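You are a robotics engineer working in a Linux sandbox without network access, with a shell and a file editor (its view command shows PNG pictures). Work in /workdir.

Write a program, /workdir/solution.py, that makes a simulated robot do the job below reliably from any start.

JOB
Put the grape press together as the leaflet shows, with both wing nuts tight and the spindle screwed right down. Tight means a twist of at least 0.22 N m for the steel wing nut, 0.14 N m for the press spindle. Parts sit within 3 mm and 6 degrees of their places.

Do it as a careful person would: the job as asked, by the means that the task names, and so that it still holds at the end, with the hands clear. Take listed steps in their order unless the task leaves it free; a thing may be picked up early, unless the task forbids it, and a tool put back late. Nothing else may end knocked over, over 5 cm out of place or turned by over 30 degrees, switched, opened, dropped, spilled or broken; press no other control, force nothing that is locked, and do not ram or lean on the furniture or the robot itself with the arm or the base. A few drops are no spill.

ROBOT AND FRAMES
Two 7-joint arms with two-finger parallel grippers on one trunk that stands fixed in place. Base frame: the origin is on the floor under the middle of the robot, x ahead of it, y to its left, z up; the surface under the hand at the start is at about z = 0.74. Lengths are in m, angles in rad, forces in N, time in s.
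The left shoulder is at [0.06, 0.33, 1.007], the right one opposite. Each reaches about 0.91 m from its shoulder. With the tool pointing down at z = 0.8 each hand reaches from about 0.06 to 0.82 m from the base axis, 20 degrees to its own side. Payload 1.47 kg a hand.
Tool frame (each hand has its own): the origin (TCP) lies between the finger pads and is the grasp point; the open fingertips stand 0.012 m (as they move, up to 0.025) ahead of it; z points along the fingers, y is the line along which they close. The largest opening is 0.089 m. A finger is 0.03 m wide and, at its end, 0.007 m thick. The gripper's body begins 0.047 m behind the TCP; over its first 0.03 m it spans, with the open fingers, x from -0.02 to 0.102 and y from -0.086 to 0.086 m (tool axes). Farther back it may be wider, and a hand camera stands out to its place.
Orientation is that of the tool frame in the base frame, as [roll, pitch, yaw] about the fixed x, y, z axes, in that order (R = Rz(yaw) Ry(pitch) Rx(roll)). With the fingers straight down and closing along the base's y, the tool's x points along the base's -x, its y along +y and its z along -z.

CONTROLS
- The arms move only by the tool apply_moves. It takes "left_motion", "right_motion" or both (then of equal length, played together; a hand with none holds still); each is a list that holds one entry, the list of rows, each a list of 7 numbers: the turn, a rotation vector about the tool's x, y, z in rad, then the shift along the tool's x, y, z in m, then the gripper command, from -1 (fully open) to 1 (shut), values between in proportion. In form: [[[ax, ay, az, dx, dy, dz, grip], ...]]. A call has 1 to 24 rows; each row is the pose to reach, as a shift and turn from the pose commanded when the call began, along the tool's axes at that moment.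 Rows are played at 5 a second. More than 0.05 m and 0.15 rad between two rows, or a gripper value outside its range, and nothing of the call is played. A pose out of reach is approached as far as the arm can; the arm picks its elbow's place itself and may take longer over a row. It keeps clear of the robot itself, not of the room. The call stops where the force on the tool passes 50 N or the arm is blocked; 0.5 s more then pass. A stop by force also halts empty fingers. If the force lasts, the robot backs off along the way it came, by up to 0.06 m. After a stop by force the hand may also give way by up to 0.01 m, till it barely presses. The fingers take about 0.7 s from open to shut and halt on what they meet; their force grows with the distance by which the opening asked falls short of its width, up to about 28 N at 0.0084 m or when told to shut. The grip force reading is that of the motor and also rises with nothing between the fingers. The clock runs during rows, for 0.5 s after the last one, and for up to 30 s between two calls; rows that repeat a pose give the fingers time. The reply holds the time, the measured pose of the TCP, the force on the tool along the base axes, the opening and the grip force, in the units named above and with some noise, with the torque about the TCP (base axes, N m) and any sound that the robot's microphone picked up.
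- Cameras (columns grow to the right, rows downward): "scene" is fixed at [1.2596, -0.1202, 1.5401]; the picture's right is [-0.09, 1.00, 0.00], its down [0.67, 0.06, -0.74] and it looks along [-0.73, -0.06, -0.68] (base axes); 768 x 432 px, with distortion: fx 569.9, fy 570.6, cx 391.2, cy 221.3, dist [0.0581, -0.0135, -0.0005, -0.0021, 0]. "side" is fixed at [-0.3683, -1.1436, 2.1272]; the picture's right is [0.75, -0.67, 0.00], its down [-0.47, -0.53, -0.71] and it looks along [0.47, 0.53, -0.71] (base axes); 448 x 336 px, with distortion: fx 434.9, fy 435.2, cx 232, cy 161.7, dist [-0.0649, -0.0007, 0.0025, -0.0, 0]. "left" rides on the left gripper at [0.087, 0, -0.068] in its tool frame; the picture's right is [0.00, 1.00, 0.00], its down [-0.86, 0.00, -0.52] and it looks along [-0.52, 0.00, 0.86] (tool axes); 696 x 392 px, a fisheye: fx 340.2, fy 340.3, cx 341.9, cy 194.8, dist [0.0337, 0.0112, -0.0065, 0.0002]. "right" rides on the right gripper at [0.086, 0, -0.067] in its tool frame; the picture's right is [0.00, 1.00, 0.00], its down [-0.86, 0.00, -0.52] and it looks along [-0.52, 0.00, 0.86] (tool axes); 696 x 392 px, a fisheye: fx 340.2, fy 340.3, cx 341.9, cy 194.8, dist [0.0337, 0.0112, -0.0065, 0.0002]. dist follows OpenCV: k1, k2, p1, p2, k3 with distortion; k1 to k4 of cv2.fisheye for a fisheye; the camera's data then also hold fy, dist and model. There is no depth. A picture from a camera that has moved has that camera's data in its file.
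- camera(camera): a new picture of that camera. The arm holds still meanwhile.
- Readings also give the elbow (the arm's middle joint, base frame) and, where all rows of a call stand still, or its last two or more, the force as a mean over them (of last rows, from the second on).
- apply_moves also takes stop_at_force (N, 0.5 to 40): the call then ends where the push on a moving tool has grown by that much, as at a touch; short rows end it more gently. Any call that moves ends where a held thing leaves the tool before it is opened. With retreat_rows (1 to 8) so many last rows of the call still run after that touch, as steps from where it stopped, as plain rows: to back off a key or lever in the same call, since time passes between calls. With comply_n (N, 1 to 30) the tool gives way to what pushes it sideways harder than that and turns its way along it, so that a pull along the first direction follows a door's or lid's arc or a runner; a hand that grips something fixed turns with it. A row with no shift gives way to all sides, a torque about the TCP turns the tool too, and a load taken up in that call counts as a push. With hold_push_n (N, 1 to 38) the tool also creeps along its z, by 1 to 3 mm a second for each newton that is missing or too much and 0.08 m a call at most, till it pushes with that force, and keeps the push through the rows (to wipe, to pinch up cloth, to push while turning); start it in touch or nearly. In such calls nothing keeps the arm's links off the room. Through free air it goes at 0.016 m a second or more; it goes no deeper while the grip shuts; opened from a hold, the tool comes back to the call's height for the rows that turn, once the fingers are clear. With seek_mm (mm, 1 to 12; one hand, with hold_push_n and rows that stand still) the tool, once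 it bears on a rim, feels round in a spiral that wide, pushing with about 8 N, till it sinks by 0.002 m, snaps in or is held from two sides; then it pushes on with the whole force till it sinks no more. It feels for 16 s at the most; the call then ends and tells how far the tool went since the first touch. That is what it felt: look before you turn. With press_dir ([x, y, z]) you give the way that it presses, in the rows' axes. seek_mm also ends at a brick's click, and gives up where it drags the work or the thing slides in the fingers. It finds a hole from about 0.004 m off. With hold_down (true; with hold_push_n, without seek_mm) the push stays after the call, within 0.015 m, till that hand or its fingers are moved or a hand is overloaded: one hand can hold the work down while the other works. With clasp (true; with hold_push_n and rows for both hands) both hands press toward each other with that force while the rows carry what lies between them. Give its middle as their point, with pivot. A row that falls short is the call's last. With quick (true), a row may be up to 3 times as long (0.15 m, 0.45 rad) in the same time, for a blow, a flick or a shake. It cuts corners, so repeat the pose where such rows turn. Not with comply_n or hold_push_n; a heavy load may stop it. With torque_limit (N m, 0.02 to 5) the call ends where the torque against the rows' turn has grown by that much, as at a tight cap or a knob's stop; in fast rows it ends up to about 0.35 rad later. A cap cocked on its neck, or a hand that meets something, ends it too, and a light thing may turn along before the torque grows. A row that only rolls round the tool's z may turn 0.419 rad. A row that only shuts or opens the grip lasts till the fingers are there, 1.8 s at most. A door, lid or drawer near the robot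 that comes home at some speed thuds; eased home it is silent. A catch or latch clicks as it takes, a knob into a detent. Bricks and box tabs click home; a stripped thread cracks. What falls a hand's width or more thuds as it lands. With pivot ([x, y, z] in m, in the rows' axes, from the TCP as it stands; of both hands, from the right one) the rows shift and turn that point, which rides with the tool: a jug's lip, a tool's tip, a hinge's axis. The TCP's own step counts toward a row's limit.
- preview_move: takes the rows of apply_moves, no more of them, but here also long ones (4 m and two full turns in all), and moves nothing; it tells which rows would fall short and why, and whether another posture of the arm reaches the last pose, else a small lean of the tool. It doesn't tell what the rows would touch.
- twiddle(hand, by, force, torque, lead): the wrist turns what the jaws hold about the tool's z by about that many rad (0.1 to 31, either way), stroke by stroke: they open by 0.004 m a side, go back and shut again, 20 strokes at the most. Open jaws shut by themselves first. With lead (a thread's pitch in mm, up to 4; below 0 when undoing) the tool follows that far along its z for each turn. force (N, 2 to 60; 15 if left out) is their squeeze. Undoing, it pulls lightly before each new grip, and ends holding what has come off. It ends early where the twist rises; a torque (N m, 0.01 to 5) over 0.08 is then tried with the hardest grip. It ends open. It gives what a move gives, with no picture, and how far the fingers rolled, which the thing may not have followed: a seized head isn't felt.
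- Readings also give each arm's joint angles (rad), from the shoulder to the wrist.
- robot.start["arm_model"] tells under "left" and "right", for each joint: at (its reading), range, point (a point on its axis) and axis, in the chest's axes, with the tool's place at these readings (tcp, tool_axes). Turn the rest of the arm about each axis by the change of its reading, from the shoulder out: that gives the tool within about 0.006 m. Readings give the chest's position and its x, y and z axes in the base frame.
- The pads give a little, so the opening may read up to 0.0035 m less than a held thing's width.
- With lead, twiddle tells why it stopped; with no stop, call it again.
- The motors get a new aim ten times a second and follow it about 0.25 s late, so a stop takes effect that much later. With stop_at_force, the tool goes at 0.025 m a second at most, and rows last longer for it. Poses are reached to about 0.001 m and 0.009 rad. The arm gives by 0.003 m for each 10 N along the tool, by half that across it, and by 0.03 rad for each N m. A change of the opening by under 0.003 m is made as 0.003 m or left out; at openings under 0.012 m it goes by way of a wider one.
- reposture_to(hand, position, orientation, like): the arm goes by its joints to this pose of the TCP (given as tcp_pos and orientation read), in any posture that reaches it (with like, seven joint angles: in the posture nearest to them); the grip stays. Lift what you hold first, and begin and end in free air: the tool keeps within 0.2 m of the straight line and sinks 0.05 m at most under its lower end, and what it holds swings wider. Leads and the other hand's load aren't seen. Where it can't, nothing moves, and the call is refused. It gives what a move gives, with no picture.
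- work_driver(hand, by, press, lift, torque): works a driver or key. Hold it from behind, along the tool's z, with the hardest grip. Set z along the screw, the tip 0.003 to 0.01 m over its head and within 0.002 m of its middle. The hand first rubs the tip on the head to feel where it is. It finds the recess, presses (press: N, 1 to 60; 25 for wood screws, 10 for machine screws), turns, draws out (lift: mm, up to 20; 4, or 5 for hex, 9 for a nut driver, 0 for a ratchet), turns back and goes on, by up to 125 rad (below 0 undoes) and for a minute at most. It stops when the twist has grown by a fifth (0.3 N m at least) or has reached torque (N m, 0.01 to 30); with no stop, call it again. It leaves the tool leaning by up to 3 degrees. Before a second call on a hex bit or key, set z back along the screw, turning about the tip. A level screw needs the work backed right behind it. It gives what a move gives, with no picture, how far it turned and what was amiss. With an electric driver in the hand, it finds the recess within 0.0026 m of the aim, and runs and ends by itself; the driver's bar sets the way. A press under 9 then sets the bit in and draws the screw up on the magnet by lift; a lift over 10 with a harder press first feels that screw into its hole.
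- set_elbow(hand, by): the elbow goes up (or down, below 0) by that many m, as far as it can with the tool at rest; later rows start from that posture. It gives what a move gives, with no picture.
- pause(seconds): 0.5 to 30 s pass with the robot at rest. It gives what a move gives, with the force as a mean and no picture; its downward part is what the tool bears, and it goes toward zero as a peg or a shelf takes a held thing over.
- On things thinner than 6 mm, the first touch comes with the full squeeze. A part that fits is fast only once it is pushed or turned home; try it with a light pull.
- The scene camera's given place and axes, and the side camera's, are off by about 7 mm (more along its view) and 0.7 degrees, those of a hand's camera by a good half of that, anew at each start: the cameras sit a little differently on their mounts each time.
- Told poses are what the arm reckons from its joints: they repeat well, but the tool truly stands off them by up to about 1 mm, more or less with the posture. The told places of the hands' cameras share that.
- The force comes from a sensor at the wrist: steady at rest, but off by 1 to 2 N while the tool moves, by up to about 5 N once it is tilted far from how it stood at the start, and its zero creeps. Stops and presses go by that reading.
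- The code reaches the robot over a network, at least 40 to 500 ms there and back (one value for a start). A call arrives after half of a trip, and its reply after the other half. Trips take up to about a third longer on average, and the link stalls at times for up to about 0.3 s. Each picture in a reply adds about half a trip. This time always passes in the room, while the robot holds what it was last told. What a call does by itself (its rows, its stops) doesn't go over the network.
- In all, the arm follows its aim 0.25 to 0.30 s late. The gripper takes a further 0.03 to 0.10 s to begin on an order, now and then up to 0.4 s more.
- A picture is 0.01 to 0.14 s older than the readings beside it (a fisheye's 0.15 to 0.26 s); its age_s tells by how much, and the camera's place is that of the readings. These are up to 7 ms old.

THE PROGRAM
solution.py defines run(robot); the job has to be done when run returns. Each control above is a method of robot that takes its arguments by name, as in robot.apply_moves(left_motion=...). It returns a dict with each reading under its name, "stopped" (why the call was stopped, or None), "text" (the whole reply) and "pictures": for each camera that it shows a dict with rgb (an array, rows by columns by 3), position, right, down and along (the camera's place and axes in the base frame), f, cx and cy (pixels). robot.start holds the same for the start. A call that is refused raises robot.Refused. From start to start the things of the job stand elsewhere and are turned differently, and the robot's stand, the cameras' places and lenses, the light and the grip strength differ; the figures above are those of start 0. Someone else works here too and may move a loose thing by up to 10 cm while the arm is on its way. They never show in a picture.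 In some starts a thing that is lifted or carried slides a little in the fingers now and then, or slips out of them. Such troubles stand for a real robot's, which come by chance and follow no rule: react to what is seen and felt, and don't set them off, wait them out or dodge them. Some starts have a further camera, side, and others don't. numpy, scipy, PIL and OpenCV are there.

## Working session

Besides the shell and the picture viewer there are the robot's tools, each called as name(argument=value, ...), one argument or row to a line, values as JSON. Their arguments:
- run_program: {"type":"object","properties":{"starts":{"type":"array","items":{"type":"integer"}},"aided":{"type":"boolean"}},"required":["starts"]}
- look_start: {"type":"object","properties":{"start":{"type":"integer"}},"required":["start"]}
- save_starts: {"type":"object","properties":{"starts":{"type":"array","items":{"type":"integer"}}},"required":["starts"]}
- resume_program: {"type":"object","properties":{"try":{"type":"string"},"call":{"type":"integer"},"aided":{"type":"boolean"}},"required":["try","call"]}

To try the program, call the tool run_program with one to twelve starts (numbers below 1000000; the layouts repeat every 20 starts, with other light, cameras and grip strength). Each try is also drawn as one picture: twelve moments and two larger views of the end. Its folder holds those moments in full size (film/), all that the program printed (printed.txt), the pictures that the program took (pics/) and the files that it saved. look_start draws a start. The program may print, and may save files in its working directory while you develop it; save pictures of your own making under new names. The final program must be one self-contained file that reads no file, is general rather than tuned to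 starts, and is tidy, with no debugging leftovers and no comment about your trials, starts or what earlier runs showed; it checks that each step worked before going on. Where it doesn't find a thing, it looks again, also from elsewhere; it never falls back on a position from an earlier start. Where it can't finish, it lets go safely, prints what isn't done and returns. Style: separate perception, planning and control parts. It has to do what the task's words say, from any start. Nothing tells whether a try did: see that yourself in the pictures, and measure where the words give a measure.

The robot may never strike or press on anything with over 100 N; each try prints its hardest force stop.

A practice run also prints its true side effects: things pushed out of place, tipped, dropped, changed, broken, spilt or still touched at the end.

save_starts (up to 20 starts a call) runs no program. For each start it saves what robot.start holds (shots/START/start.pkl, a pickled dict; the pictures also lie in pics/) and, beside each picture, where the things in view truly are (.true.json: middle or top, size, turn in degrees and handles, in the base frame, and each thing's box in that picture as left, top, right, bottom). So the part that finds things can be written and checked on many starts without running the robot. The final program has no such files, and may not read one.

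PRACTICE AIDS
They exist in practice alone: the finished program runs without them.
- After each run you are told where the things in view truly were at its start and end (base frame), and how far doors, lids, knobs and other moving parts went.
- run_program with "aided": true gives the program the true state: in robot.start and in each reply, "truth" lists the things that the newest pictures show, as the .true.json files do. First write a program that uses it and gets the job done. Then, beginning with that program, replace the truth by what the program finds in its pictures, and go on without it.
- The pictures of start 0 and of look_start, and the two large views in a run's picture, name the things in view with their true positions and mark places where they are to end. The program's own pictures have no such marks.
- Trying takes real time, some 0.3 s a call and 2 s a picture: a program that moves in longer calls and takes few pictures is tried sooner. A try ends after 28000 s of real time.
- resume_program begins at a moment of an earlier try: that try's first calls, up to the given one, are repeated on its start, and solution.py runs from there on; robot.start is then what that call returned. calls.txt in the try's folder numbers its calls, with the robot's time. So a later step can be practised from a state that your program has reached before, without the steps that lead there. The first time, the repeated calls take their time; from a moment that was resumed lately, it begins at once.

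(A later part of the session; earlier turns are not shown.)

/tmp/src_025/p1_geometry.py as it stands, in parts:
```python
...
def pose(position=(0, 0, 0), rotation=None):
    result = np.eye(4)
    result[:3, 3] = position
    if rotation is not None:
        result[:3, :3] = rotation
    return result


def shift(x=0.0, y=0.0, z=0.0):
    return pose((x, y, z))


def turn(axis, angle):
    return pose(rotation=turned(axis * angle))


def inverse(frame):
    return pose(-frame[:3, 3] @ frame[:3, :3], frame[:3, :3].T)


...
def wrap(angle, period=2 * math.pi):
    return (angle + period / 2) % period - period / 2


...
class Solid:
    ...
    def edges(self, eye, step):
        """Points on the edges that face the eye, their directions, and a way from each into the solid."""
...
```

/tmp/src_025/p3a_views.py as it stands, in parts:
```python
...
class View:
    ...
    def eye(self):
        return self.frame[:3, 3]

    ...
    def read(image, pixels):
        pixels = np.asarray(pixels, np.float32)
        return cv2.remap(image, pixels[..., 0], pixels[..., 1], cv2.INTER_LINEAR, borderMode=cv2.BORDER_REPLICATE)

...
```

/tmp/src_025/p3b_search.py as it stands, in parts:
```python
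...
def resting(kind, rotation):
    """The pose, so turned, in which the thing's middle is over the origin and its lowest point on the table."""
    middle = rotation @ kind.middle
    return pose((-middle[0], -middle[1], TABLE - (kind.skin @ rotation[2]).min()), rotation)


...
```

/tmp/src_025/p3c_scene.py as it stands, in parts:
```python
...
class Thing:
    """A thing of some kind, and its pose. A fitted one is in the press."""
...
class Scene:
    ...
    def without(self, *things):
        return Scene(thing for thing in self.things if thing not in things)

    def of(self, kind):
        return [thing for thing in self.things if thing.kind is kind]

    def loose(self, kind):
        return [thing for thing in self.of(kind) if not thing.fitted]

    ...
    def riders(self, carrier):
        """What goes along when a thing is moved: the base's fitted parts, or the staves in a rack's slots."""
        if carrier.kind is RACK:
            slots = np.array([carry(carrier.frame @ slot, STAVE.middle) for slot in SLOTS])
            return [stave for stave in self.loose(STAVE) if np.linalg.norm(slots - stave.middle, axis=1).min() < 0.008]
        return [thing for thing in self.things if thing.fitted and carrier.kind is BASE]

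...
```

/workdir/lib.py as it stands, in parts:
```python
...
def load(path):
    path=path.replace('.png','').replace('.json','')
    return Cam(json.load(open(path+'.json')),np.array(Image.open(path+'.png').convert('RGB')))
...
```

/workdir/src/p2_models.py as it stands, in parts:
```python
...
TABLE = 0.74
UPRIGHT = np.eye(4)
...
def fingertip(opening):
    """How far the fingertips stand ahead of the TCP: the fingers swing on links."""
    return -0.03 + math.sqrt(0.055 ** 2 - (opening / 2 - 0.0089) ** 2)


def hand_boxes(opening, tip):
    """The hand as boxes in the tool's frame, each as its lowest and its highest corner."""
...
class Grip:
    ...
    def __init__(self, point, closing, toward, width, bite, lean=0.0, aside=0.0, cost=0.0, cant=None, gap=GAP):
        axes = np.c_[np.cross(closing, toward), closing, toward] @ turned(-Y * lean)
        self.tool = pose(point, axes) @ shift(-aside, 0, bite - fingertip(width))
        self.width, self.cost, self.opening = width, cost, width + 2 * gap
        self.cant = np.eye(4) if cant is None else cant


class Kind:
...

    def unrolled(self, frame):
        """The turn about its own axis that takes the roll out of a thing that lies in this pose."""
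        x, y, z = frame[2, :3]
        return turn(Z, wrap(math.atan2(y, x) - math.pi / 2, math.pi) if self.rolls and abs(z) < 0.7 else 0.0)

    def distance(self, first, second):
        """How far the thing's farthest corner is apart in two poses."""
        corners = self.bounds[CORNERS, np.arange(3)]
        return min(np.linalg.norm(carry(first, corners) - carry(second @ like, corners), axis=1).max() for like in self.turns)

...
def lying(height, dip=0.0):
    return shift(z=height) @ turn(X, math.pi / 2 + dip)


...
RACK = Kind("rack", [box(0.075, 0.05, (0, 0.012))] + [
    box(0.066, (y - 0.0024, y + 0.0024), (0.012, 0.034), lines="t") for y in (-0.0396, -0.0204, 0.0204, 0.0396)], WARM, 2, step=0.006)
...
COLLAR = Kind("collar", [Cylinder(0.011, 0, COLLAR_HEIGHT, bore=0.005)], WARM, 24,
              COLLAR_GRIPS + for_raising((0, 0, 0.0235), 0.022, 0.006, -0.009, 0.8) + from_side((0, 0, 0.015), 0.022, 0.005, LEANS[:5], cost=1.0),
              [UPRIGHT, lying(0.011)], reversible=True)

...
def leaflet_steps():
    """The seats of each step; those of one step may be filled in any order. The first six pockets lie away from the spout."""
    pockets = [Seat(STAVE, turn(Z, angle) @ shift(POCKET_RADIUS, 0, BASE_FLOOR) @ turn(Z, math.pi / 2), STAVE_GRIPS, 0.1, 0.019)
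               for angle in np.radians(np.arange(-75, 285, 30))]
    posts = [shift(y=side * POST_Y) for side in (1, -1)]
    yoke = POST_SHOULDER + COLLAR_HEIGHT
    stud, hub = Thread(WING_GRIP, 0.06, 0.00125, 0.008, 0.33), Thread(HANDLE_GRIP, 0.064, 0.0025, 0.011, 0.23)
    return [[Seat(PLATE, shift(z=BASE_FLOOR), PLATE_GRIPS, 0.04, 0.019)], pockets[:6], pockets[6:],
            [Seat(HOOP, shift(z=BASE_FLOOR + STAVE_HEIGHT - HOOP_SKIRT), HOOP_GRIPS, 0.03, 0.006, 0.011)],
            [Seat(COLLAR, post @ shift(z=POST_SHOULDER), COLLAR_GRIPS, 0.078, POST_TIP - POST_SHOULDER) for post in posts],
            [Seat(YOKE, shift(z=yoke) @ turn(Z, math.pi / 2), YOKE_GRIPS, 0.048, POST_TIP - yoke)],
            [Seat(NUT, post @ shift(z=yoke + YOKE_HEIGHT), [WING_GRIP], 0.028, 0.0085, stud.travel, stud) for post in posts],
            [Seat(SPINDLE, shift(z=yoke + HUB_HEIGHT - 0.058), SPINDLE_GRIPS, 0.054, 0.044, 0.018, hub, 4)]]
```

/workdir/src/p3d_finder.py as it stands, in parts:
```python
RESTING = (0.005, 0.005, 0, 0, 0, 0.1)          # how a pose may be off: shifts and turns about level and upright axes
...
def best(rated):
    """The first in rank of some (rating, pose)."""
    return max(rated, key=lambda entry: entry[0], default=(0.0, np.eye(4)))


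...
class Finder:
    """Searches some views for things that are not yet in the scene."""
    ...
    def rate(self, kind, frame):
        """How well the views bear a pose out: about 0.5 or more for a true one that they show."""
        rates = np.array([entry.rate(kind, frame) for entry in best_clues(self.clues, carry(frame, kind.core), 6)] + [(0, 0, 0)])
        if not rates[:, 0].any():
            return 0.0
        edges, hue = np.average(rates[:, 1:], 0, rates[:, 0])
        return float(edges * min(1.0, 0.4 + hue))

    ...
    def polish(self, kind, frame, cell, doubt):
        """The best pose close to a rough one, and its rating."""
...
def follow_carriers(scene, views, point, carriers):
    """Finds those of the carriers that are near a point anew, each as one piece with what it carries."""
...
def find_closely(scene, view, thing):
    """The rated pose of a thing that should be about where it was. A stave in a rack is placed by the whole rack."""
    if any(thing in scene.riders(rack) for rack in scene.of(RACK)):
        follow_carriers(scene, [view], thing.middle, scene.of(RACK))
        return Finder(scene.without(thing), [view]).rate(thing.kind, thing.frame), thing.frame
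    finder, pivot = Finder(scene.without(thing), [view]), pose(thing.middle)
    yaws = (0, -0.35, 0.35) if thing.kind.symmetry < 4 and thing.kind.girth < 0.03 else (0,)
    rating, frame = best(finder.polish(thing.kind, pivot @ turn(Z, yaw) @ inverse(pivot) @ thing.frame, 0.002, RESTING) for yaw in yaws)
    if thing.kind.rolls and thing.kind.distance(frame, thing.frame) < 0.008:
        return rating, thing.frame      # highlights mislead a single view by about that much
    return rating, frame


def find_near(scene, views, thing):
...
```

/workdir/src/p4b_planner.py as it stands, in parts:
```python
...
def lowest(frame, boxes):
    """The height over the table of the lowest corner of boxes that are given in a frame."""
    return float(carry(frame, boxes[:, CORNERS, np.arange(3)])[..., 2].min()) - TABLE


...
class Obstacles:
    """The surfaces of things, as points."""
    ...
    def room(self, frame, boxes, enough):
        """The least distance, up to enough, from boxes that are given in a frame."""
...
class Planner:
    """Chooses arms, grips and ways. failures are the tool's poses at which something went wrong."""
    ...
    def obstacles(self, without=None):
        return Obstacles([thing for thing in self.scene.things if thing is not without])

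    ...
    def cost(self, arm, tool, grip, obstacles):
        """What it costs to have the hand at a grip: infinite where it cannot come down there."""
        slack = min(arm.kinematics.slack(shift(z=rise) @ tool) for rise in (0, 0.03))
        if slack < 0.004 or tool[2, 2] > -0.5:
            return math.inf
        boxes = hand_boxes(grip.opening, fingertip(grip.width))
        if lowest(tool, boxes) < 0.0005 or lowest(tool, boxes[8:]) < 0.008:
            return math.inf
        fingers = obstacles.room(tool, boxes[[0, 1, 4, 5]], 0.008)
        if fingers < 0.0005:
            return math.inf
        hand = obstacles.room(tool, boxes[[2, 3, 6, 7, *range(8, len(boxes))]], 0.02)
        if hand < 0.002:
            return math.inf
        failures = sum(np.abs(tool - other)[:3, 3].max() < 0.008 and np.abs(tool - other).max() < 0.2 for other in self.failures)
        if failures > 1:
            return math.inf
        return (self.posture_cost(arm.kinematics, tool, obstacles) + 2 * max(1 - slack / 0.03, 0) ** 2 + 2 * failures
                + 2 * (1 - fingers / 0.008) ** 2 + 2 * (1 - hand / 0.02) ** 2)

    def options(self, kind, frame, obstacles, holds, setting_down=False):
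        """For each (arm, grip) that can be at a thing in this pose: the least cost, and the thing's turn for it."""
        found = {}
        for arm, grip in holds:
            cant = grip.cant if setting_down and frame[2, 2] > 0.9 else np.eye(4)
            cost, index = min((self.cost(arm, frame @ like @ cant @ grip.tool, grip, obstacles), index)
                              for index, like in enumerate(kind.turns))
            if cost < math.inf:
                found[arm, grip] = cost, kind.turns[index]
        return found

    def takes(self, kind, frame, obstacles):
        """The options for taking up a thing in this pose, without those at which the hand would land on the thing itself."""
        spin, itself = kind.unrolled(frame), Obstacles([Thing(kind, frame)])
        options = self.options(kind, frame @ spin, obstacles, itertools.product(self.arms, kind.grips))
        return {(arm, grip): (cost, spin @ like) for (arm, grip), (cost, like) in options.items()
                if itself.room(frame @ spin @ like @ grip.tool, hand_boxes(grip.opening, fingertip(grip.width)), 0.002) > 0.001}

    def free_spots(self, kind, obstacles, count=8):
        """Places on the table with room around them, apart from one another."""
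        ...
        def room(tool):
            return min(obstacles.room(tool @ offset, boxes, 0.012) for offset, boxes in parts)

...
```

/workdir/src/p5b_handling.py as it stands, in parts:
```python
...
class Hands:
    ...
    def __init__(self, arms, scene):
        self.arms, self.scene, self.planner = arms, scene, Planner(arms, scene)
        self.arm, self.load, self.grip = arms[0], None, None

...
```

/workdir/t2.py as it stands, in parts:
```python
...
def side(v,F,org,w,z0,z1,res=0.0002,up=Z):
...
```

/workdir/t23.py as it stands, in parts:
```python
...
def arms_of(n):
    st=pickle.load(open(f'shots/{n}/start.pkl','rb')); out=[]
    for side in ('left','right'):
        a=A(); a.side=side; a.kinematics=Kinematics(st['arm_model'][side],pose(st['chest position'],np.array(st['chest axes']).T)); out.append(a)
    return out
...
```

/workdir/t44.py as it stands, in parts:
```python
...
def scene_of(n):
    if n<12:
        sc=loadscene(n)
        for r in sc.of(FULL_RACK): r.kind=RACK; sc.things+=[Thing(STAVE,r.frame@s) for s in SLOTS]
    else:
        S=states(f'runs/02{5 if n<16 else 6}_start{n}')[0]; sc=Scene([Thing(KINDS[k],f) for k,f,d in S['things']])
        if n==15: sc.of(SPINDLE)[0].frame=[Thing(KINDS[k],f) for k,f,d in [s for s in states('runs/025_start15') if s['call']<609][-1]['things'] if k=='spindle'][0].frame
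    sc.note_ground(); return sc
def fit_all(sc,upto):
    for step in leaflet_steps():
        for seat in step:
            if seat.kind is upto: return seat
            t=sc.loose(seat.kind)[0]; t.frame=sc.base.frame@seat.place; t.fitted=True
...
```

```bash
cd /workdir && cat src/p6_job.py devtail.py skip.py t44.py t45.py
```

```text
# ======================================================================================================================
# The job
# ======================================================================================================================

ATTEMPTS = 30               # moves and recoveries that one part may take


class Job:
    """Finds the parts and fits them, step by step."""

    def __init__(self, robot):
        self.scene, self.steps, self.refused = Scene(), leaflet_steps(), robot.Refused
        self.hands = Hands([Arm(robot, side) for side in ("left", "right")], self.scene)
        self.planner = self.hands.planner
        self.thing = None

    def survey(self):
        """Finds all things, looking again from elsewhere for those that do not show, and sets the cameras' mounts."""
        scene, hands, views, missing = self.scene, self.hands, [], INVENTORY
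        hands.make_ready()
        for offset in (np.zeros(3), np.array([0.1, 0.1, 0]), np.array([-0.1, -0.1, 0])):
            views += hands.sweep(offset)
            if scene.of(BASE) or find_base(scene, views):
                missing = take_stock(scene, views, missing)
            if not missing:
                break
        if not scene.of(BASE):
            raise Trouble("the base is not to be seen")
        for arm in hands.arms[::-1]:
            views += hands.look_around(scene.base.frame[:3, 3] + Z * POCKET_MOUTH, arm)
        calibrate_each(scene, views)
        note("base", scene.base.frame[:3, 3], "%.4f" % yaw_of(scene.base.frame), [arm.mount.error for arm in hands.arms], "t", hands.arm.reply["time"])

    def assemble(self):
        for step in self.steps:
            while not all(seat.done for seat in step):
                self.fill(self.planner.hardest([seat for seat in step if not seat.done]))

    def fill(self, seat):
        """Works on a seat till its part sits there, and is tight if it has a thread."""
        troubled = False
        for _ in range(ATTEMPTS):
            try:
                if troubled:
                    troubled = self.recover(seat)
                elif seat.thing:
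                    self.screw(seat)
                else:
                    self.advance(seat)
            except (Trouble, self.refused) as trouble:
                note("TROUBLE", trouble, "call", self.hands.arm.robot.n)
                print("Trouble:", trouble)
                troubled = True
            if not troubled: snapshot(self)
            if seat.done:
                return
        raise Trouble("the %s could not be fitted" % seat.kind.name)

    def advance(self, seat):
        """Makes the next move that brings a part to the seat."""
        hands, things = self.hands, self.scene.loose(seat.kind)
        if not things:
            self.thing = None
            return self.search(seat.kind)
        move = self.planner.next_move(things, self.planner.goal(seat), seat.grips)
        doubtful = [thing for thing in ([move.thing] if move else things) if not thing.seen_close and (seat.thread or not move)]
        if doubtful:
            self.thing = doubtful[0]
            return self.locate(seat)
        if not move:
            shove = self.planner.shove(things)
            self.thing = shove.thing if shove else things[0]
            if not shove:
                self.planner.failures.clear()
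                raise Trouble("no grip reaches the " + seat.kind.name)
            hands.shove(shove)
            return self.locate(seat)
        self.thing = move.thing
        hands.take(move)
        if not move.final:
            return hands.set_down(move.goal)
        seat.started = seat.tight = False
        hands.insert(move.goal, seat)
        if not self.see_seated(seat, [hands.look()], LIKELY):
            raise Trouble("the %s is not seen in its place" % seat.kind.name)

    def see_seated(self, seat, views, enough):
        """Enters the part as fitted if the views show it in the seat, or on its thread. Tells whether they do."""
        thing, place, thread = self.thing, self.scene.base.frame @ seat.place, seat.thread
        highest = thread.travel + 0.003 if thread else seat.drop + seat.mouth + 0.005
        rating, frame = Finder(self.scene.without(thing), views).on_axis(seat.kind, place, -0.002, highest, bool(thread))
        offset = inverse(place) @ frame
        note("    seated? %.2f" % rating, 1000 * offset[:3, 3], rotation_vector(offset))
        thing.fitted = rating > enough and seat.holds(offset, highest if thread else 0.0)
        if thing.fitted and thread:
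            if not seat.thing:
                seat.reckon(offset[2, 3])
            thing.frame = place @ shift(z=seat.height) @ turn(Z, yaw_of(offset))
            seat.done = seat.tight and (seat.height < 0.003 or seat.holds(offset))
        elif thing.fitted:
            thing.frame, seat.done = place, True
        seat.thing = thing if thing.fitted else None
        return thing.fitted

    def screw(self, seat):
        """Screws down the part that stands on the seat's thread, and sees that it is down."""
        hands, self.thing = self.hands, seat.thing
        for last in (False, True):
            arm, tool = self.planner.winding(seat.thing.frame, seat.thread.grip)
            if tool is None:
                raise Trouble("no arm reaches the " + seat.kind.name)
            hands.use(arm)
            arm.asked_opening = seat.thread.grip.opening
            if last:
                hands.screw(seat, tool)
                hands.move([hands.over(arm.aim, rise) for rise in (CLEAR, HOVER, HOVER, HOVER)])
            else:
                hands.travel(hands.over(tool, HOVER))
            if not self.see_seated(seat, [hands.look()], LIKELY):
                raise Trouble("the %s is not seen on its thread" % seat.kind.name)
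        if not seat.done:
            raise Trouble("the %s is not yet down and tight" % seat.kind.name)

    def recover(self, seat):
        """Frees the hand, and finds the part that it worked on anew."""
        self.hands.free()
        if self.thing and self.thing.kind is seat.kind and not (self.thing.fitted and self.thing is not seat.thing):
            self.locate(seat)

    def locate(self, seat):
        """Finds the part at hand from close by; if it is not near where it was, it is lost and will be searched for."""
        scene, thing, place = self.scene, self.thing, self.scene.base.frame @ seat.place
        at_seat = apart(pose(thing.middle), place) < 0.05 + seat.kind.radius
        target = np.r_[thing.middle[:2], place[2, 3] if at_seat else TABLE + 0.02]
        views = self.hands.look_around(target)
        scene.things.remove(thing)
        follow_carriers(scene, views, target, scene.of(BASE) + scene.of(RACK))
        rating, frame = find_near(scene, views, thing)
        note("  located", thing.kind.name, "%.2f" % rating, frame[:3, 3], "up", frame[2, :3], "was", thing.frame[:3, 3], "t", self.hands.arm.reply["time"])
        scene.things.append(thing)
        thing.frame, thing.fitted, thing.seen_close, seat.thing = frame, False, True, None
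        if not (at_seat and self.see_seated(seat, views, max(rating - 0.08, LIKELY))) and rating < LIKELY:
            scene.things.remove(thing)
            self.thing = None

    def search(self, kind):
        """Looks over the whole table for a part that is lost."""
        if take_stock(self.scene, self.hands.sweep(np.zeros(3)), [kind]):
            raise Trouble("the %s is not to be seen" % kind.name)

    def finish(self):
        """Puts down what is held, takes the hands away and tells what is not done."""
        hands = self.hands
        for action in (hands.free, hands.park):
            try:
                action()
            except (Trouble, self.refused) as trouble:
                print("Trouble:", trouble)
        left = [seat.kind.name for step in self.steps for seat in step if not seat.done]
        print("Not done: " + ", ".join("%d x %s" % (left.count(name), name) for name in dict.fromkeys(left)) if left
              else "The press is put together.")


def run(robot):
    robot = Logged(robot)
    job = Job(robot)
    try:
        restore(job) if STATE else job.survey()
        snapshot(job)
        job.assemble()
    except (Trouble, robot.Refused) as trouble:
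        print("Giving up:", trouble)
    job.finish()


# ---- dev only ----
import pickle as _pickle, time as _time, base64 as _b64, zlib as _zlib
np.set_printoptions(precision=3, suppress=True, linewidth=160)
STATE = None
_log = open('notes.txt', 'w')
def note(*w): print(*w, file=_log); _log.flush()
class Logged:
    def __init__(s, robot):
        s.r = robot; s.Refused = robot.Refused; s.start = dict(robot.start); s.f = open('log.pkl', 'wb'); s.n = 0; s.t0 = _time.time()
        if STATE:
            s.n = STATE['call']
            for k, v in STATE['start'].items(): s.start.setdefault(k, v)
        s.dump('start', {}, s.start)
    def dump(s, name, kw, rep):
        rep = dict(rep)
        rep['pictures'] = {c: {k: v for k, v in p.items() if k != 'rgb'} for c, p in rep.get('pictures', {}).items()}
        rep['real'] = _time.time() - s.t0; rep['call'] = s.n
        _pickle.dump((name, kw, rep), s.f); s.f.flush()
    def __getattr__(s, name):
        def call(**kw):
            s.n += 1
            try: rep = getattr(s.r, name)(**kw)
            except s.Refused as e:
                s.dump(name, kw, {'refused': str(e)}); note('REFUSED', name, e); raise
            s.dump(name, kw, rep)
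            odd = {k: v for k, v in rep.items() if k not in s.start and not any(w in k for w in ('joints allow', 'mean force', 'stops so far', 'taken', 'truth', 'every row', 'stopped in'))}
            if odd or rep.get('stopped'): note('  [%d] %s %s %s' % (s.n, name, (rep.get('stopped') or '')[:70], odd or ''))
            return rep
        return call
_KINDS = {k.name: k for k in list(globals().values()) if isinstance(k, Kind)}
_states = open('states.pkl', 'wb')
def _plain(x):
    if isinstance(x, np.ndarray): return ('nd', x.tolist())
    if isinstance(x, (list, tuple)): return [_plain(v) for v in x]
    if isinstance(x, dict): return {k: _plain(v) for k, v in x.items()}
    return x.item() if isinstance(x, np.generic) else x
def _unplain(x):
    if isinstance(x, tuple): return np.array(x[1])
    if isinstance(x, list): return [_unplain(v) for v in x]
    if isinstance(x, dict): return {k: _unplain(v) for k, v in x.items()}
    return x
def snapshot(job):
    h = job.hands; r = h.arms[0].robot; T = h.scene.things
    _pickle.dump(_plain(dict(call=r.n, start={k: v for k, v in r.start.items() if k != 'pictures' and k != 'truth'}, ground=h.scene.ground,
        things=[(t.kind.name, t.frame, t.fitted) for t in T], close=[t.seen_close for t in T], busy=h.arm.side, failures=h.planner.failures,
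        seats=[[T.index(s.thing) if s.thing in T else -1, s.tight, s.done, s.height, s.started] for st in job.steps for s in st],
        arms=[dict(error=a.mount.error, pairs=a.pairs, bias=a.bias, asked=a.asked_opening, aim=a.aim) for a in h.arms])), _states); _states.flush()
def restore(job):
    h = job.hands; S = _unplain(STATE); h.scene.things = []; h.scene.ground = S['ground'].astype(np.float32); h.planner.failures = S['failures']
    for (n, f, done), c in zip(S['things'], S['close']): t = Thing(_KINDS[n], f); t.fitted = done; t.seen_close = c; h.scene.things.append(t)
    for s, (i, s.tight, s.done, s.height, s.started) in zip([s for st in job.steps for s in st], S['seats']): s.thing = h.scene.things[i] if i >= 0 else None
    for a, d in zip(h.arms, S['arms']):
        a.mount.error, a.pairs, a.bias, a.asked_opening, a.aim = d['error'], d['pairs'], d['bias'], d['asked'], d['aim']; a.tool = pose(a.bias) @ a.reading
        if a.side == S['busy']: h.arm = a
    for a in h.arms:
        if np.linalg.norm((a.aim - a.tool)[:3, 3]) > 0.004: print('DIVERGED', a.side, (a.aim - a.tool)[:3, 3]); a.aim = a.tool
_all_steps = leaflet_steps
def leaflet_steps():
    s = _all_steps(); return [s[4], s[5], s[7]]
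"offline plan for the spindle, all layouts"
from t23 import *
def scene_of(n):
    if n<12:
        sc=loadscene(n)
        for r in sc.of(FULL_RACK): r.kind=RACK; sc.things+=[Thing(STAVE,r.frame@s) for s in SLOTS]
    else:
        S=states(f'runs/02{5 if n<16 else 6}_start{n}')[0]; sc=Scene([Thing(KINDS[k],f) for k,f,d in S['things']])
        if n==15: sc.of(SPINDLE)[0].frame=[Thing(KINDS[k],f) for k,f,d in [s for s in states('runs/025_start15') if s['call']<609][-1]['things'] if k=='spindle'][0].frame
    sc.note_ground(); return sc
def fit_all(sc,upto):
    for step in leaflet_steps():
        for seat in step:
            if seat.kind is upto: return seat
            t=sc.loose(seat.kind)[0]; t.frame=sc.base.frame@seat.place; t.fitted=True
def chain(P,sc,seat,n=6):
    w=''
    for i in range(n):
        m=P.next_move(sc.loose(seat.kind),P.goal(seat),seat.grips)
        if m is None:
            sh=P.shove(sc.loose(seat.kind))
            if sh is None: return w+'NONE'
            w+='shove%s%s(%.0f)>'%(sh.arm.side[0],(100*sh.way[:2]).round(),sh.cost); sh.thing.frame=pose(sh.way)@sh.thing.frame; continue
        w+='%s%s(%.0f)'%(m.arm.side[0],seat.kind.grips.index(m.grip),m.cost)+('' if m.final else '>'); m.thing.frame=m.goal
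        if m.final: return w
    return w+'LOOP'
if __name__=='__main__':
  for n in range(20):
    sc=scene_of(n); seat=fit_all(sc,SPINDLE); P=Planner(arms_of(n if os.path.exists(f'shots/{n}') else 0),sc); t=sc.of(SPINDLE)[0]; t0=time.time()
    print(n,t.middle.round(3),'up',t.frame[2,:3].round(2),'axis %.0f'%np.degrees(math.atan2(t.frame[1,2],t.frame[0,2])),chain(P,sc,seat),'%.0fs'%(time.time()-t0),flush=True)
"offline plans from random rests"
from t44 import *
rng=np.random.default_rng(0)
R=lambda *ts: __import__('functools').reduce(np.matmul,ts)[:3,:3]
POSES={'stave':[turn(X,math.pi/2),turn(X,math.pi/2)@turn(Z,math.pi/2),UPRIGHT],'collar':[turn(X,math.pi/2)@turn(Z,.13),turn(X,math.pi)],
 'wing nut':[r for r in NUT.rests]+[turn(X,math.pi)],'spindle':[turn(X,math.pi/2),turn(X,math.pi)],'plate':[UPRIGHT,turn(X,math.pi/2+.58)],'hoop':[UPRIGHT,turn(X,math.pi)],'yoke':[UPRIGHT,turn(X,math.pi/2),turn(X,math.pi)]}
if __name__=='__main__':
 for name in sys.argv[2:] or POSES:
  kind=KINDS[name]
  for i,rest in enumerate(POSES[name]):
    out=[]; t0=time.time()
    for trial in range(int(sys.argv[1])):
        n=int(rng.integers(20)); sc=scene_of(n); seat=fit_all(sc,kind); P=Planner(arms_of(n if os.path.exists(f'shots/{n}') else 0),sc)
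        for o in sc.loose(kind)[1:]: sc.things.remove(o)
        t=sc.loose(kind)[0]
        while True:
            p=sc.base.frame[:2,3]+rng.uniform(-1,1,2)*(.2,.35); f=shift(*p)@resting(kind,R(turn(Z,rng.uniform(0,7)),rest))
            if Obstacles([x for x in sc.things if x is not t]).room(f,kind.bounds[None],.01)>.001 and apart(f,sc.base.frame)>.09: break
        t.frame=f; out.append(chain(P,sc,seat,5))
    print(name,i,'%.0fs'%(time.time()-t0),' | '.join(out),flush=True)
```

```bash
cd /workdir && ls runs | tail -30 && for d in runs/024* runs/025* runs/026* runs/027*; do echo $d $(stat -c '%w' $d | cut -c12-19) $(stat -c '%y' $d/log.pkl | cut -c12-19) $(python3 - <<E
import pickle
f=open('$d/log.pkl','rb');r=None;t=0
while True:
    try: r=pickle.load(f); t=r[2].get('time',t)
    except EOFError: break
print(r[2]['call'],round(r[2]['real']),t)
E
); done; cat t23.py | head -30; cat dev.py
```

```text
022_start10
022_start11
022_start2
022_start3
022_start4
022_start5
022_start6
022_start7
022_start8
022_start9
023_start0
023_start1
023_start2
023_start3
024_start0
024_start1
024_start2
024_start3
025_start12
025_start13
025_start14
025_start15
026_start16
026_start17
026_start18
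026_start19
027_start0
027_start16
027_start17
027_start2
runs/024_start0 15:57:46 16:37:14 585 2368 1362.3
runs/024_start1 15:57:46 16:19:36 336 1309 881.7
runs/024_start2 15:57:44 16:24:09 433 1585 1033.5
runs/024_start3 15:57:43 16:33:02 554 2118 1180.8
runs/025_start12 16:52:46 17:34:27 806 2500 1911.1
runs/025_start13 16:52:47 17:49:54 1000 3427 2321.1
runs/025_start14 16:52:28 17:51:50 1058 3561 2261.8
runs/025_start15 16:52:46 17:39:23 902 2797 2079.4
runs/026_start16 18:08:08 18:31:01 270 1372 932.1
runs/026_start17 18:08:06 18:27:54 238 1187 750.9
runs/026_start18 18:08:03 18:33:13 353 1510 1050.6
runs/026_start19 18:08:07 18:31:08 318 1380 857.2
runs/027_start0 18:44:27 19:01:30 202 1022 518.0
runs/027_start16 18:44:30 19:19:18 376 2087 1548.9
runs/027_start17 18:44:28 19:07:21 314 1372 838.3
runs/027_start2 18:44:12 19:02:52 231 1119 600.8
from dev import *
class A: pass
def arms_of(n):
    st=pickle.load(open(f'shots/{n}/start.pkl','rb')); out=[]
    for side in ('left','right'):
        a=A(); a.side=side; a.kinematics=Kinematics(st['arm_model'][side],pose(st['chest position'],np.array(st['chest axes']).T)); out.append(a)
    return out
if __name__=='__main__':
  for n in map(int,sys.argv[1:]):
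    sc=loadscene(n); t0=time.time()
    for r in sc.of(FULL_RACK): r.kind=RACK; sc.things+=[Thing(STAVE,r.frame@s) for s in SLOTS]
    sc.note_ground(); arms=arms_of(n); P=Planner(arms,sc); B=sc.base.frame; out=[]
    for step in leaflet_steps():
        step.sort(key=lambda s:max(a.kinematics.slack(facing((B@s.place)[:3,3],0)) for a in arms))
        for seat in step:
            w=''
            for i in range(6):
                m=P.next_move(sc.loose(seat.kind),B@shift(z=seat.drop)@seat.place,seat.grips)
                if m is None:
                    t1=time.time(); sh=P.shove(sc.loose(seat.kind))
                    if sh is None: w+='NONE'; break
                    w+='shove%s%s(%.0f,%.0fs)>'%(sh.arm.side[0],(100*sh.way[:2]).round(),sh.cost,time.time()-t1); sh.thing.frame=pose(sh.way)@sh.thing.frame; continue
                w+='%s%s'%(m.arm.side[0],seat.kind.grips.index(m.grip) if m.grip in seat.kind.grips else 'S%.1f'%m.grip.cost)+('(%.0f)'%m.cost if m.cost>3.5 else '')+('' if m.final else '>'); m.thing.frame=m.goal
                if m.final: m.thing.fitted=True; m.thing.frame=B@seat.place; break
            out.append(w) if len(w)>2 else 0
        out.append('|')
    print(n,' '.join(out),'%.0fs'%(time.time()-t0),flush=True)
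"""dev helpers: loads the src parts into this namespace"""
import glob, json, pickle, os, sys, time
from PIL import Image, ImageDraw
for _f in sorted(glob.glob('/workdir/src/p*.py')):
    exec(compile(open(_f).read(), _f, 'exec'))
def note(*w): print(*w)
np.set_printoptions(precision=4, suppress=True, linewidth=160)
def br(a,g=0.7): return (255*(np.asarray(a)/255.)**g).astype(np.uint8)
def sheet(ims,cols,path='v/a.png'):
    ims=[Image.fromarray(i) if isinstance(i,np.ndarray) else i for i in ims]
    w=max(i.width for i in ims);h=max(i.height for i in ims)
    W=Image.new('RGB',(w*cols,h*((len(ims)+cols-1)//cols)))
    for k,i in enumerate(ims): W.paste(i,((k%cols)*w,(k//cols)*h))
    W.save(path)
def picture(path):
    path=path.replace('.png','').replace('.json','')
    d=json.load(open(path+'.json')); d['rgb']=np.array(Image.open(path+'.png').convert('RGB')); return d
def draw(view,bodies,k=3,size=None,g=0.7,pad=12,dots=True):
    uv=[view.project(carry(b.seen_frame(view),b.outline(view)[0])) for b in bodies]
    allp=np.concatenate(uv)
    if len(allp)==0: allp=np.array([[0,0],[695,391]])
    lo=(allp.min(0)-pad).astype(int); hi=(allp.max(0)+pad).astype(int)
    if size:
        c=(lo+hi)/2; h=int(max(hi-lo)/2); lo=(c-h).astype(int); hi=lo+2*h; k=size/(2*h)
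    im=Image.fromarray(br(view.rgb,g)).crop((*lo,*hi)); im=im.resize((int(round(im.width*k)),int(round(im.height*k))),Image.BICUBIC); d=ImageDraw.Draw(im)
    if dots:
      for i,p in enumerate(uv):
        for u,v in (p-lo+0.5)*k: d.rectangle((u-0.5,v-0.5,u+0.5,v+0.5),fill=[(0,255,0),(0,255,255),(255,255,0),(255,0,255)][i%4])
    return im
def energy(solids,frames_views,step=0.0015):
    "sum of edge contrast on the model's outline"
    tot=0;n=0
    for frame,v in frames_views:
        b=Body(solids,frame,np.ones(6),step=step); P,T=b.outline(v)
        if not len(P): continue
        P=carry(frame,P);T=T@frame[:3,:3].T
        a=v.project(P); nn=unit(v.project(P+1e-4*T)-a)[:,::-1]*(1,-1)
        ch=(v.read(v.tone,(a+nn*0.7)[None])-v.read(v.tone,(a-nn*0.7)[None]))[0]
        m=ch.mean(-1); c=np.sqrt(m**2+3*np.sum((ch-m[:,None])**2,-1))
        tot+=np.sum(c/(c+0.3)); n+=len(c)
    return tot/max(n,1)
def tune(make,dims,frames_views,span=0.002,rounds=2,keys=None):
    "coordinate search of dimensions"
    dims=dict(dims)
    for r in range(rounds):
        for k in keys or dims:
            xs=dims[k]+np.linspace(-span,span,9)/(1+2*r)
            e=np.array([energy(make(**{**dims,k:x}),frames_views) for x in xs]); i=int(e.argmax())
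            x=xs[i]
            if 0<i<8: x+=(xs[1]-xs[0])*0.5*(e[i-1]-e[i+1])/(e[i-1]-2*e[i]+e[i+1])
            dims[k]=round(float(x),5)
    return dims
def readlog(run):
    out=[]; f=open(f'{run}/log.pkl','rb')
    while True:
        try: out.append(pickle.load(f))
        except EOFError: break
    files=sorted(glob.glob(f'{run}/pics/*.png'),key=lambda p:int(os.path.basename(p).split('_')[0]))
    by={}
    for p in files: by.setdefault(p.split('_')[-1][:-4],[]).append(p)
    for name,kw,rep in out:
        for c,p in rep.get('pictures',{}).items(): p['file']=by[c].pop(0) if by.get(c) else None
    return out
def logviews(run,mounts=None,sel=None):
    "list of (call index, side, View)"
    mounts=mounts or {'left':Mount(),'right':Mount()}; out=[]; last=None
    for i,(name,kw,rep) in enumerate(readlog(run)):
        if 'left_tcp_pos' in rep: last=rep
        for c,p in rep.get('pictures',{}).items():
            if c in mounts and (sel is None or i in sel):
                p=dict(p); p['rgb']=np.array(Image.open(p['file']).convert('RGB'))
                tool=pose(last[c+'_tcp_pos'],Rotation.from_euler('xyz',last[c+'_orientation']).as_matrix())
                v=View(p,mounts[c],tool,placed(finger_screens(last[c+'_width']),tool)); v.opening=last[c+'_width']; v.call=i; v.side=c; out.append(v)
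    return out
def logviews(run,mounts=None,sel=None,cam=None):
    "Views of a run; view.tool from the camera's place"
    mounts=mounts or {'left':Mount(),'right':Mount()}; out=[]; last=None
    L=readlog(run)
    files=sorted(glob.glob(f'{run}/pics/*.png'),key=lambda p:int(os.path.basename(p).split('_')[0]))
    for c in ('left','right'):
        ps=[r['pictures'][c] for n,k,r in L if c in r.get('pictures',{})]; fs=[f for f in files if f.endswith(c+'.png')]
        for p,f in zip(ps[::-1],fs[::-1]): p['file']=f
    for i,(name,kw,rep) in enumerate(L):
        if 'left_tcp_pos' in rep: last=rep
        for c,p in rep.get('pictures',{}).items():
            call=rep.get('call',i)
            if c in mounts and (sel is None or call in sel) and p.get('file'):
                p=dict(p); p['rgb']=np.array(Image.open(p['file']).convert('RGB'))
                tool=pose(last[c+'_tcp_pos'],Rotation.from_euler('xyz',last[c+'_orientation']).as_matrix())
                v=View(p,mounts[c],tool,[]); v.reading=tool
                if cam: v.tool=v.told@inverse(cam[c])
                v.screens=placed(finger_screens(last[c+'_width']),v.tool); v.opening=last[c+'_width']; v.call=call; v.side=c; out.append(v)
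    return out
def states(run):
    f=open(f'{run}/states.pkl','rb'); st=[]
    def un(x):
        if isinstance(x,tuple): return np.array(x[1])
        if isinstance(x,list): return [un(v) for v in x]
        if isinstance(x,dict): return {k:un(v) for k,v in x.items()}
        return x
    while True:
        try: st.append(un(pickle.load(f)))
        except EOFError: return st
KINDS={k.name:k for k in list(globals().values()) if isinstance(k,Kind)}
def loadrun(run,sel=None,state=-1):
    "scene and views, calibrated as in the run's state"
    S=states(run)[state]; M={};cam={}
    for h,d in zip(('left','right'),S['arms']):
        M[h]=Mount(); M[h].error=d['error']; a=object.__new__(Arm); a.pairs=d['pairs']; cam[h]=a.camera_on_tool()
    sc=Scene(); sc.ground=S['ground'].astype(np.float32)
    for n,f,done in S['things']: t=Thing(KINDS[n],f); t.fitted=done; sc.things.append(t)
    return sc,logviews(run,M,sel,cam)
def truth(n):
    T={}
    for f in glob.glob(f'/workdir/shots/{n%20}/pics/*.true.json'):
        for t in json.load(open(f))['things']: T[(t['name'],tuple(t['centre']))]=t
    return list(T.values())
def survey(n,run='022'):
    "views by side, tool poses as the program would have them"
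    M={'left':Mount(),'right':Mount()}; S=states(f'runs/{run}_start{n}')[0]; cam={}
    for h,d in zip(('left','right'),S['arms']):
        a=object.__new__(Arm); a.pairs=d['pairs']; cam[h]=a.camera_on_tool()
    V=[v for v in logviews(f'runs/{run}_start{n}',M,None,cam) if 0<v.call<=S['call']]
    return M,V
def calsurvey(n):
    M,V=survey(n); f,e=pickle.load(open(f'/workdir/v/cal{n}.pkl','rb'))
    for h in M: M[h].error=e[h]
    return f,M,V
def overlay(view,things,k=1,g=0.7):
    im=Image.fromarray(br(view.rgb,g)); im=im.resize((int(im.width*k),int(im.height*k)),Image.BICUBIC); d=ImageDraw.Draw(im)
    for i,t in enumerate(things):
        p=view.project(visible_edges(placed(t.kind.solids,t.frame),view.eye,0.004,view.screens)[0])
        for u,v in (p[view.inside(p)]+0.5)*k: d.point((u,v),fill=[(0,255,0),(0,255,255),(255,255,0),(255,0,255)][i%4])
    return im
def loadscene(n):
    sc=Scene(); sc.things=[Thing(KINDS[k],f) for k,f in pickle.load(open(f'/workdir/v/scene{n}.pkl','rb'))]; return sc
def closeup(V,kind,frame,count=3,size=200,dots=True,screens=()):
    pts=carry(frame,kind.core); vs=sorted([v for v in V if v.inside(v.project(pts),10).all() and not any(s.hides(pts,v.eye).any() for s in v.screens)],key=lambda v:np.linalg.norm(v.eye-pts.mean(0)))[:count]
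    return [draw(v,[Body(kind.solids,frame,np.ones(6),screens=screens)],size=size,dots=dots) for v in vs]+[Image.new('RGB',(size,size))]*(count-len(vs))
```

```bash
cd /workdir && cp -r src /tmp/src_027 && python3 - <<'E'
import re
def sub(f,a,b):
    s=open(f).read(); assert s.count(a)==1,(f,a,s.count(a)); open(f,'w').write(s.replace(a,b))
sub('src/p3d_finder.py','''    """The rated pose of a thing that should be about where it was. A stave in a rack is placed by the whole rack."""
    if any(thing in scene.riders(rack) for rack in scene.of(RACK)):
        follow_carriers(scene, [view], thing.middle, scene.of(RACK))
        return Finder(scene.without(thing), [view]).rate(thing.kind, thing.frame), thing.frame
    finder, pivot = Finder(scene.without(thing), [view]), pose(thing.middle)
    yaws = (0, -0.35, 0.35) if thing.kind.symmetry < 4 and thing.kind.girth < 0.03 else (0,)
    rating, frame = best(finder.polish(thing.kind, pivot @ turn(Z, yaw) @ inverse(pivot) @ thing.frame, 0.002, RESTING) for yaw in yaws)
    if thing.kind.rolls and thing.kind.distance(frame, thing.frame) < 0.008:
        return rating, thing.frame      # highlights mislead a single view by about that much
    return rating, frame
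''','''    """The rated pose of a thing that should be about where it was.

    A stave in a rack is placed by the whole rack. A shiny thing misleads a single view, so its pose is only rated.
    """
    in_rack = any(thing in scene.riders(rack) for rack in scene.of(RACK))
    follow_carriers(scene, [view], thing.middle, scene.of(RACK) if in_rack else [])
    finder, pivot = Finder(scene.without(thing), [view]), pose(thing.middle)
    if in_rack or thing.kind.shiny:
        return finder.rate(thing.kind, thing.frame), thing.frame
    yaws = (0, -0.35, 0.35) if thing.kind.symmetry < 4 and thing.kind.girth < 0.03 else (0,)
    return best(finder.polish(thing.kind, pivot @ turn(Z, yaw) @ inverse(pivot) @ thing.frame, 0.002, RESTING) for yaw in yaws)
''')
sub('src/p2_models.py','0.0025, 0.011, 0.23)','0.0025, 0.011, 0.2)')
E
grep -n "rolls" src/*.py
```

```text
src/p2_models.py:72:    A thing that rolls is round and shiny, and is gripped alike however it has rolled.
src/p2_models.py:75:    def __init__(self, name, solids, hue, symmetry=1, grips=(), rests=(UPRIGHT,), step=0.004, reversible=False, rolls=False):
src/p2_models.py:77:        self.symmetry, self.grips, self.rests, self.rolls = symmetry, list(grips), list(rests), rolls
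src/p2_models.py:101:        return turn(Z, wrap(math.atan2(y, x) - math.pi / 2, math.pi) if self.rolls and abs(z) < 0.7 else 0.0)
src/p2_models.py:240:               [lying(0.01)], rolls=True)
src/p3d_finder.py:21:        return next((rest for _, rest in at_rest if kind.distance(frame, rest) < 0.008 and kind.rolls), frame)
src/p3d_finder.py:110:        doubtful = rated[:2] if kind.grips and (kind.rolls or best(rated)[0] < enough) else []
src/p3d_finder.py:233:    if best(rated)[0] >= SURE and not kind.rolls:
src/p3d_finder.py:243:              for along in ((0, -0.003, 0.003) if kind.rolls else (0,)) for slide in (0, 0.003, 0.006)]
src/p5b_handling.py:173:        thing.frame, thing.seen_close = goal, thing.seen_close and not thing.kind.rolls
```

```bash
cd /workdir && python3 - <<'E'
def sub(f,a,b,n=1):
    s=open(f).read(); assert s.count(a)==n,(f,a,s.count(a)); open(f,'w').write(s.replace(a,b))
sub('src/p2_models.py','''    A thing that rolls is round and shiny, and is gripped alike however it has rolled.
''','''    A thing that rolls is gripped alike however it has rolled. The highlights on a shiny one pass for edges.
''')
sub('src/p2_models.py','''    def __init__(self, name, solids, hue, symmetry=1, grips=(), rests=(UPRIGHT,), step=0.004, reversible=False, rolls=False):
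        self.name, self.solids, self.hue, self.step, self.reversible = name, solids, hue, step, reversible
        self.symmetry, self.grips, self.rests, self.rolls = symmetry, list(grips), list(rests), rolls
''','''    def __init__(self, name, solids, hue, symmetry=1, grips=(), rests=(UPRIGHT,), step=0.004, reversible=False, rolls=False, shiny=False):
        self.name, self.solids, self.hue, self.step, self.reversible = name, solids, hue, step, reversible
        self.symmetry, self.grips, self.rests, self.rolls, self.shiny = symmetry, list(grips), list(rests), rolls, shiny
''')
sub('src/p2_models.py','''    def unrolled(self, frame):
        """The turn about its own axis that takes the roll out of a thing that lies in this pose."""
        x, y, z = frame[2, :3]
        return turn(Z, wrap(math.atan2(y, x) - math.pi / 2, math.pi) if self.rolls and abs(z) < 0.7 else 0.0)
''','''    def sides(self, frame):
        """The turns that bring each like side of a thing in this pose to the hand. They take the roll out of one that lies."""
        x, y, z = frame[2, :3]
        if not self.rolls or abs(z) > 0.7:
            return self.turns
        return [turn(Z, math.atan2(y, x) - math.pi / 2) @ like for like in self.turns if abs(like[0, 0]) > 0.999]
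''')
sub('src/p2_models.py','[lying(0.01)], rolls=True)','[lying(0.01)], rolls=True, shiny=True)')
sub('src/p2_models.py','[UPRIGHT, lying(0.011)], reversible=True)','[UPRIGHT, lying(0.011)], reversible=True, rolls=True)')
sub('src/p2_models.py','''        self.cant = np.eye(4) if cant is None else cant
''','''        self.cant = np.eye(4) if cant is None else cant
        self.boxes = hand_boxes(self.opening, fingertip(width))
''')
s=open('src/p3d_finder.py').read().replace('kind.rolls','kind.shiny'); open('src/p3d_finder.py','w').write(s)
sub('src/p5b_handling.py','not thing.kind.rolls','not thing.kind.shiny')
sub('src/p4b_planner.py','''        slack = min(arm.kinematics.slack(shift(z=rise) @ tool) for rise in (0, 0.03))
        if slack < 0.004 or tool[2, 2] > -0.5:
            return math.inf
        boxes = hand_boxes(grip.opening, fingertip(grip.width))
        if lowest(tool, boxes) < 0.0005 or lowest(tool, boxes[8:]) < 0.008:
            return math.inf
''','''        boxes = grip.boxes
        if tool[2, 2] > -0.5 or lowest(tool, boxes) < 0.0005 or lowest(tool, boxes[8:]) < 0.008:
            return math.inf
        slack = min(arm.kinematics.slack(shift(z=rise) @ tool) for rise in (0, 0.03))
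        if slack < 0.004:
            return math.inf
''')
sub('src/p4b_planner.py','''        found = {}
        for arm, grip in holds:
            cant = grip.cant if setting_down and frame[2, 2] > 0.9 else np.eye(4)
            cost, index = min((self.cost(arm, frame @ like @ cant @ grip.tool, grip, obstacles), index)
                              for index, like in enumerate(kind.turns))
            if cost < math.inf:
                found[arm, grip] = cost, kind.turns[index]
        return found
''','''        found, sides = {}, kind.sides(frame)
        for arm, grip in holds:
            cant = grip.cant if setting_down and frame[2, 2] > 0.9 else np.eye(4)
            cost, index = min((self.cost(arm, frame @ like @ cant @ grip.tool, grip, obstacles), index) for index, like in enumerate(sides))
            if cost < math.inf:
                found[arm, grip] = cost, sides[index]
        return found
''')
sub('src/p4b_planner.py','''        spin, itself = kind.unrolled(frame), Obstacles([Thing(kind, frame)])
        options = self.options(kind, frame @ spin, obstacles, itertools.product(self.arms, kind.grips))
        return {(arm, grip): (cost, spin @ like) for (arm, grip), (cost, like) in options.items()
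                if itself.room(frame @ spin @ like @ grip.tool, hand_boxes(grip.opening, fingertip(grip.width)), 0.002) > 0.001}
''','''        itself, options = Obstacles([Thing(kind, frame)]), self.options(kind, frame, obstacles, itertools.product(self.arms, kind.grips))
        return {(arm, grip): (cost, like) for (arm, grip), (cost, like) in options.items()
                if itself.room(frame @ like @ grip.tool, grip.boxes, 0.002) > 0.001}
''')
E
cat > t47.py <<'E'
from t44 import *
sc=scene_of(3); kind=COLLAR; seat=fit_all(sc,kind); P=Planner(arms_of(3),sc)
for o in sc.loose(kind)[1:]: sc.things.remove(o)
t=sc.loose(kind)[0]; ob=P.obstacles(t)
sp=P.free_spots(kind,ob); print(sp)
for yaw in (0,1,2,3):
  f=shift(*sp[0])@resting(kind,(turn(Z,yaw)@turn(X,math.pi/2)@turn(Z,.13))[:3,:3])
  print(yaw,{(a.side[0],kind.grips.index(g)):round(c,1) for (a,g),(c,l) in P.takes(kind,f,ob).items()})
f=shift(*sp[0],TABLE)
print({(a.side[0],kind.grips.index(g)):round(c,1) for (a,g),(c,l) in P.options(kind,f,ob,itertools.product(P.arms,kind.grips),True).items()})
for g in kind.grips[6:8]:
  tool=f@g.tool; print(tool[2,:3],lowest(tool,g.boxes),lowest(tool,g.boxes[8:]),[round(lowest(tool,g.boxes[i:i+1]),4) for i in range(14)])
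E
python3 t47.py
```

```text
[array([0.55, 0.23]), array([0.59, 0.13]), array([ 0.55, -0.41]), array([0.67, 0.19]), array([0.59, 0.03]), array([0.73, 0.11]), array([0.47, 0.17]), array([ 0.61, -0.33])]
0 {('l', 6): np.float64(1.7), ('l', 8): np.float64(0.2), ('l', 9): np.float64(0.2), ('l', 10): np.float64(0.3), ('l', 11): np.float64(0.3), ('l', 12): np.float64(0.1), ('l', 13): np.float64(0.1), ('l', 14): np.float64(0.5), ('l', 15): np.float64(0.5), ('l', 16): np.float64(0.1), ('l', 17): np.float64(0.1), ('r', 6): np.float64(0.8), ('r', 10): np.float64(0.5), ('r', 11): np.float64(0.5), ('r', 12): np.float64(1.5), ('r', 13): np.float64(1.5), ('r', 14): np.float64(0.1), ('r', 15): np.float64(0.1), ('r', 16): np.float64(0.6), ('r', 17): np.float64(0.6)}
1 {('l', 8): np.float64(0.0), ('l', 9): np.float64(0.0), ('l', 10): np.float64(0.4), ('l', 11): np.float64(0.4), ('l', 12): np.float64(0.0), ('l', 13): np.float64(0.0), ('l', 16): np.float64(0.0), ('l', 17): np.float64(0.0)}
2 {('l', 8): np.float64(0.0), ('l', 9): np.float64(0.0), ('l', 10): np.float64(0.3), ('l', 11): np.float64(0.3), ('l', 12): np.float64(0.0), ('l', 13): np.float64(0.0), ('l', 14): np.float64(0.9), ('l', 15): np.float64(0.9), ('l', 16): np.float64(0.0), ('l', 17): np.float64(0.0), ('r', 6): np.float64(1.4), ('r', 10): np.float64(0.1), ('r', 11): np.float64(0.1), ('r', 14): np.float64(0.1), ('r', 15): np.float64(0.1), ('r', 16): np.float64(1.4), ('r', 17): np.float64(1.4)}
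3 {('l', 6): np.float64(1.6), ('l', 8): np.float64(0.2), ('l', 9): np.float64(0.2), ('l', 10): np.float64(0.3), ('l', 11): np.float64(0.3), ('l', 12): np.float64(0.1), ('l', 13): np.float64(0.1), ('l', 14): np.float64(0.7), ('l', 15): np.float64(0.7), ('l', 16): np.float64(0.2), ('l', 17): np.float64(0.2), ('r', 6): np.float64(1.0), ('r', 10): np.float64(0.3), ('r', 11): np.float64(0.3), ('r', 12): np.float64(1.7), ('r', 13): np.float64(1.7), ('r', 14): np.float64(0.1), ('r', 15): np.float64(0.1), ('r', 16): np.float64(0.9), ('r', 17): np.float64(0.9)}
{('l', 0): np.float64(0.0), ('l', 1): np.float64(0.2), ('l', 2): np.float64(0.0), ('l', 3): np.float64(0.5), ('l', 4): np.float64(0.0), ('l', 5): np.float64(1.2), ('l', 7): np.float64(1.6), ('r', 1): np.float64(0.0), ('r', 2): np.float64(1.4), ('r', 3): np.float64(0.0), ('r', 4): np.float64(0.3), ('r', 5): np.float64(0.4), ('r', 7): np.float64(0.5)}
[-0.6967  0.     -0.7174] -0.00415915059717098 -0.00415915059717098 [0.0025, 0.0117, 0.0255, 0.049, 0.0025, 0.0117, 0.0255, 0.049, 0.0506, 0.0539, 0.0904, 0.0327, -0.0042, 0.1136]
[ 0.6967  0.     -0.7174] 0.00247490243027082 0.05061223748107446 [0.0025, 0.0117, 0.0255, 0.049, 0.0025, 0.0117, 0.0255, 0.049, 0.0506, 0.0539, 0.0527, 0.1163, 0.1254, 0.1136]
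```

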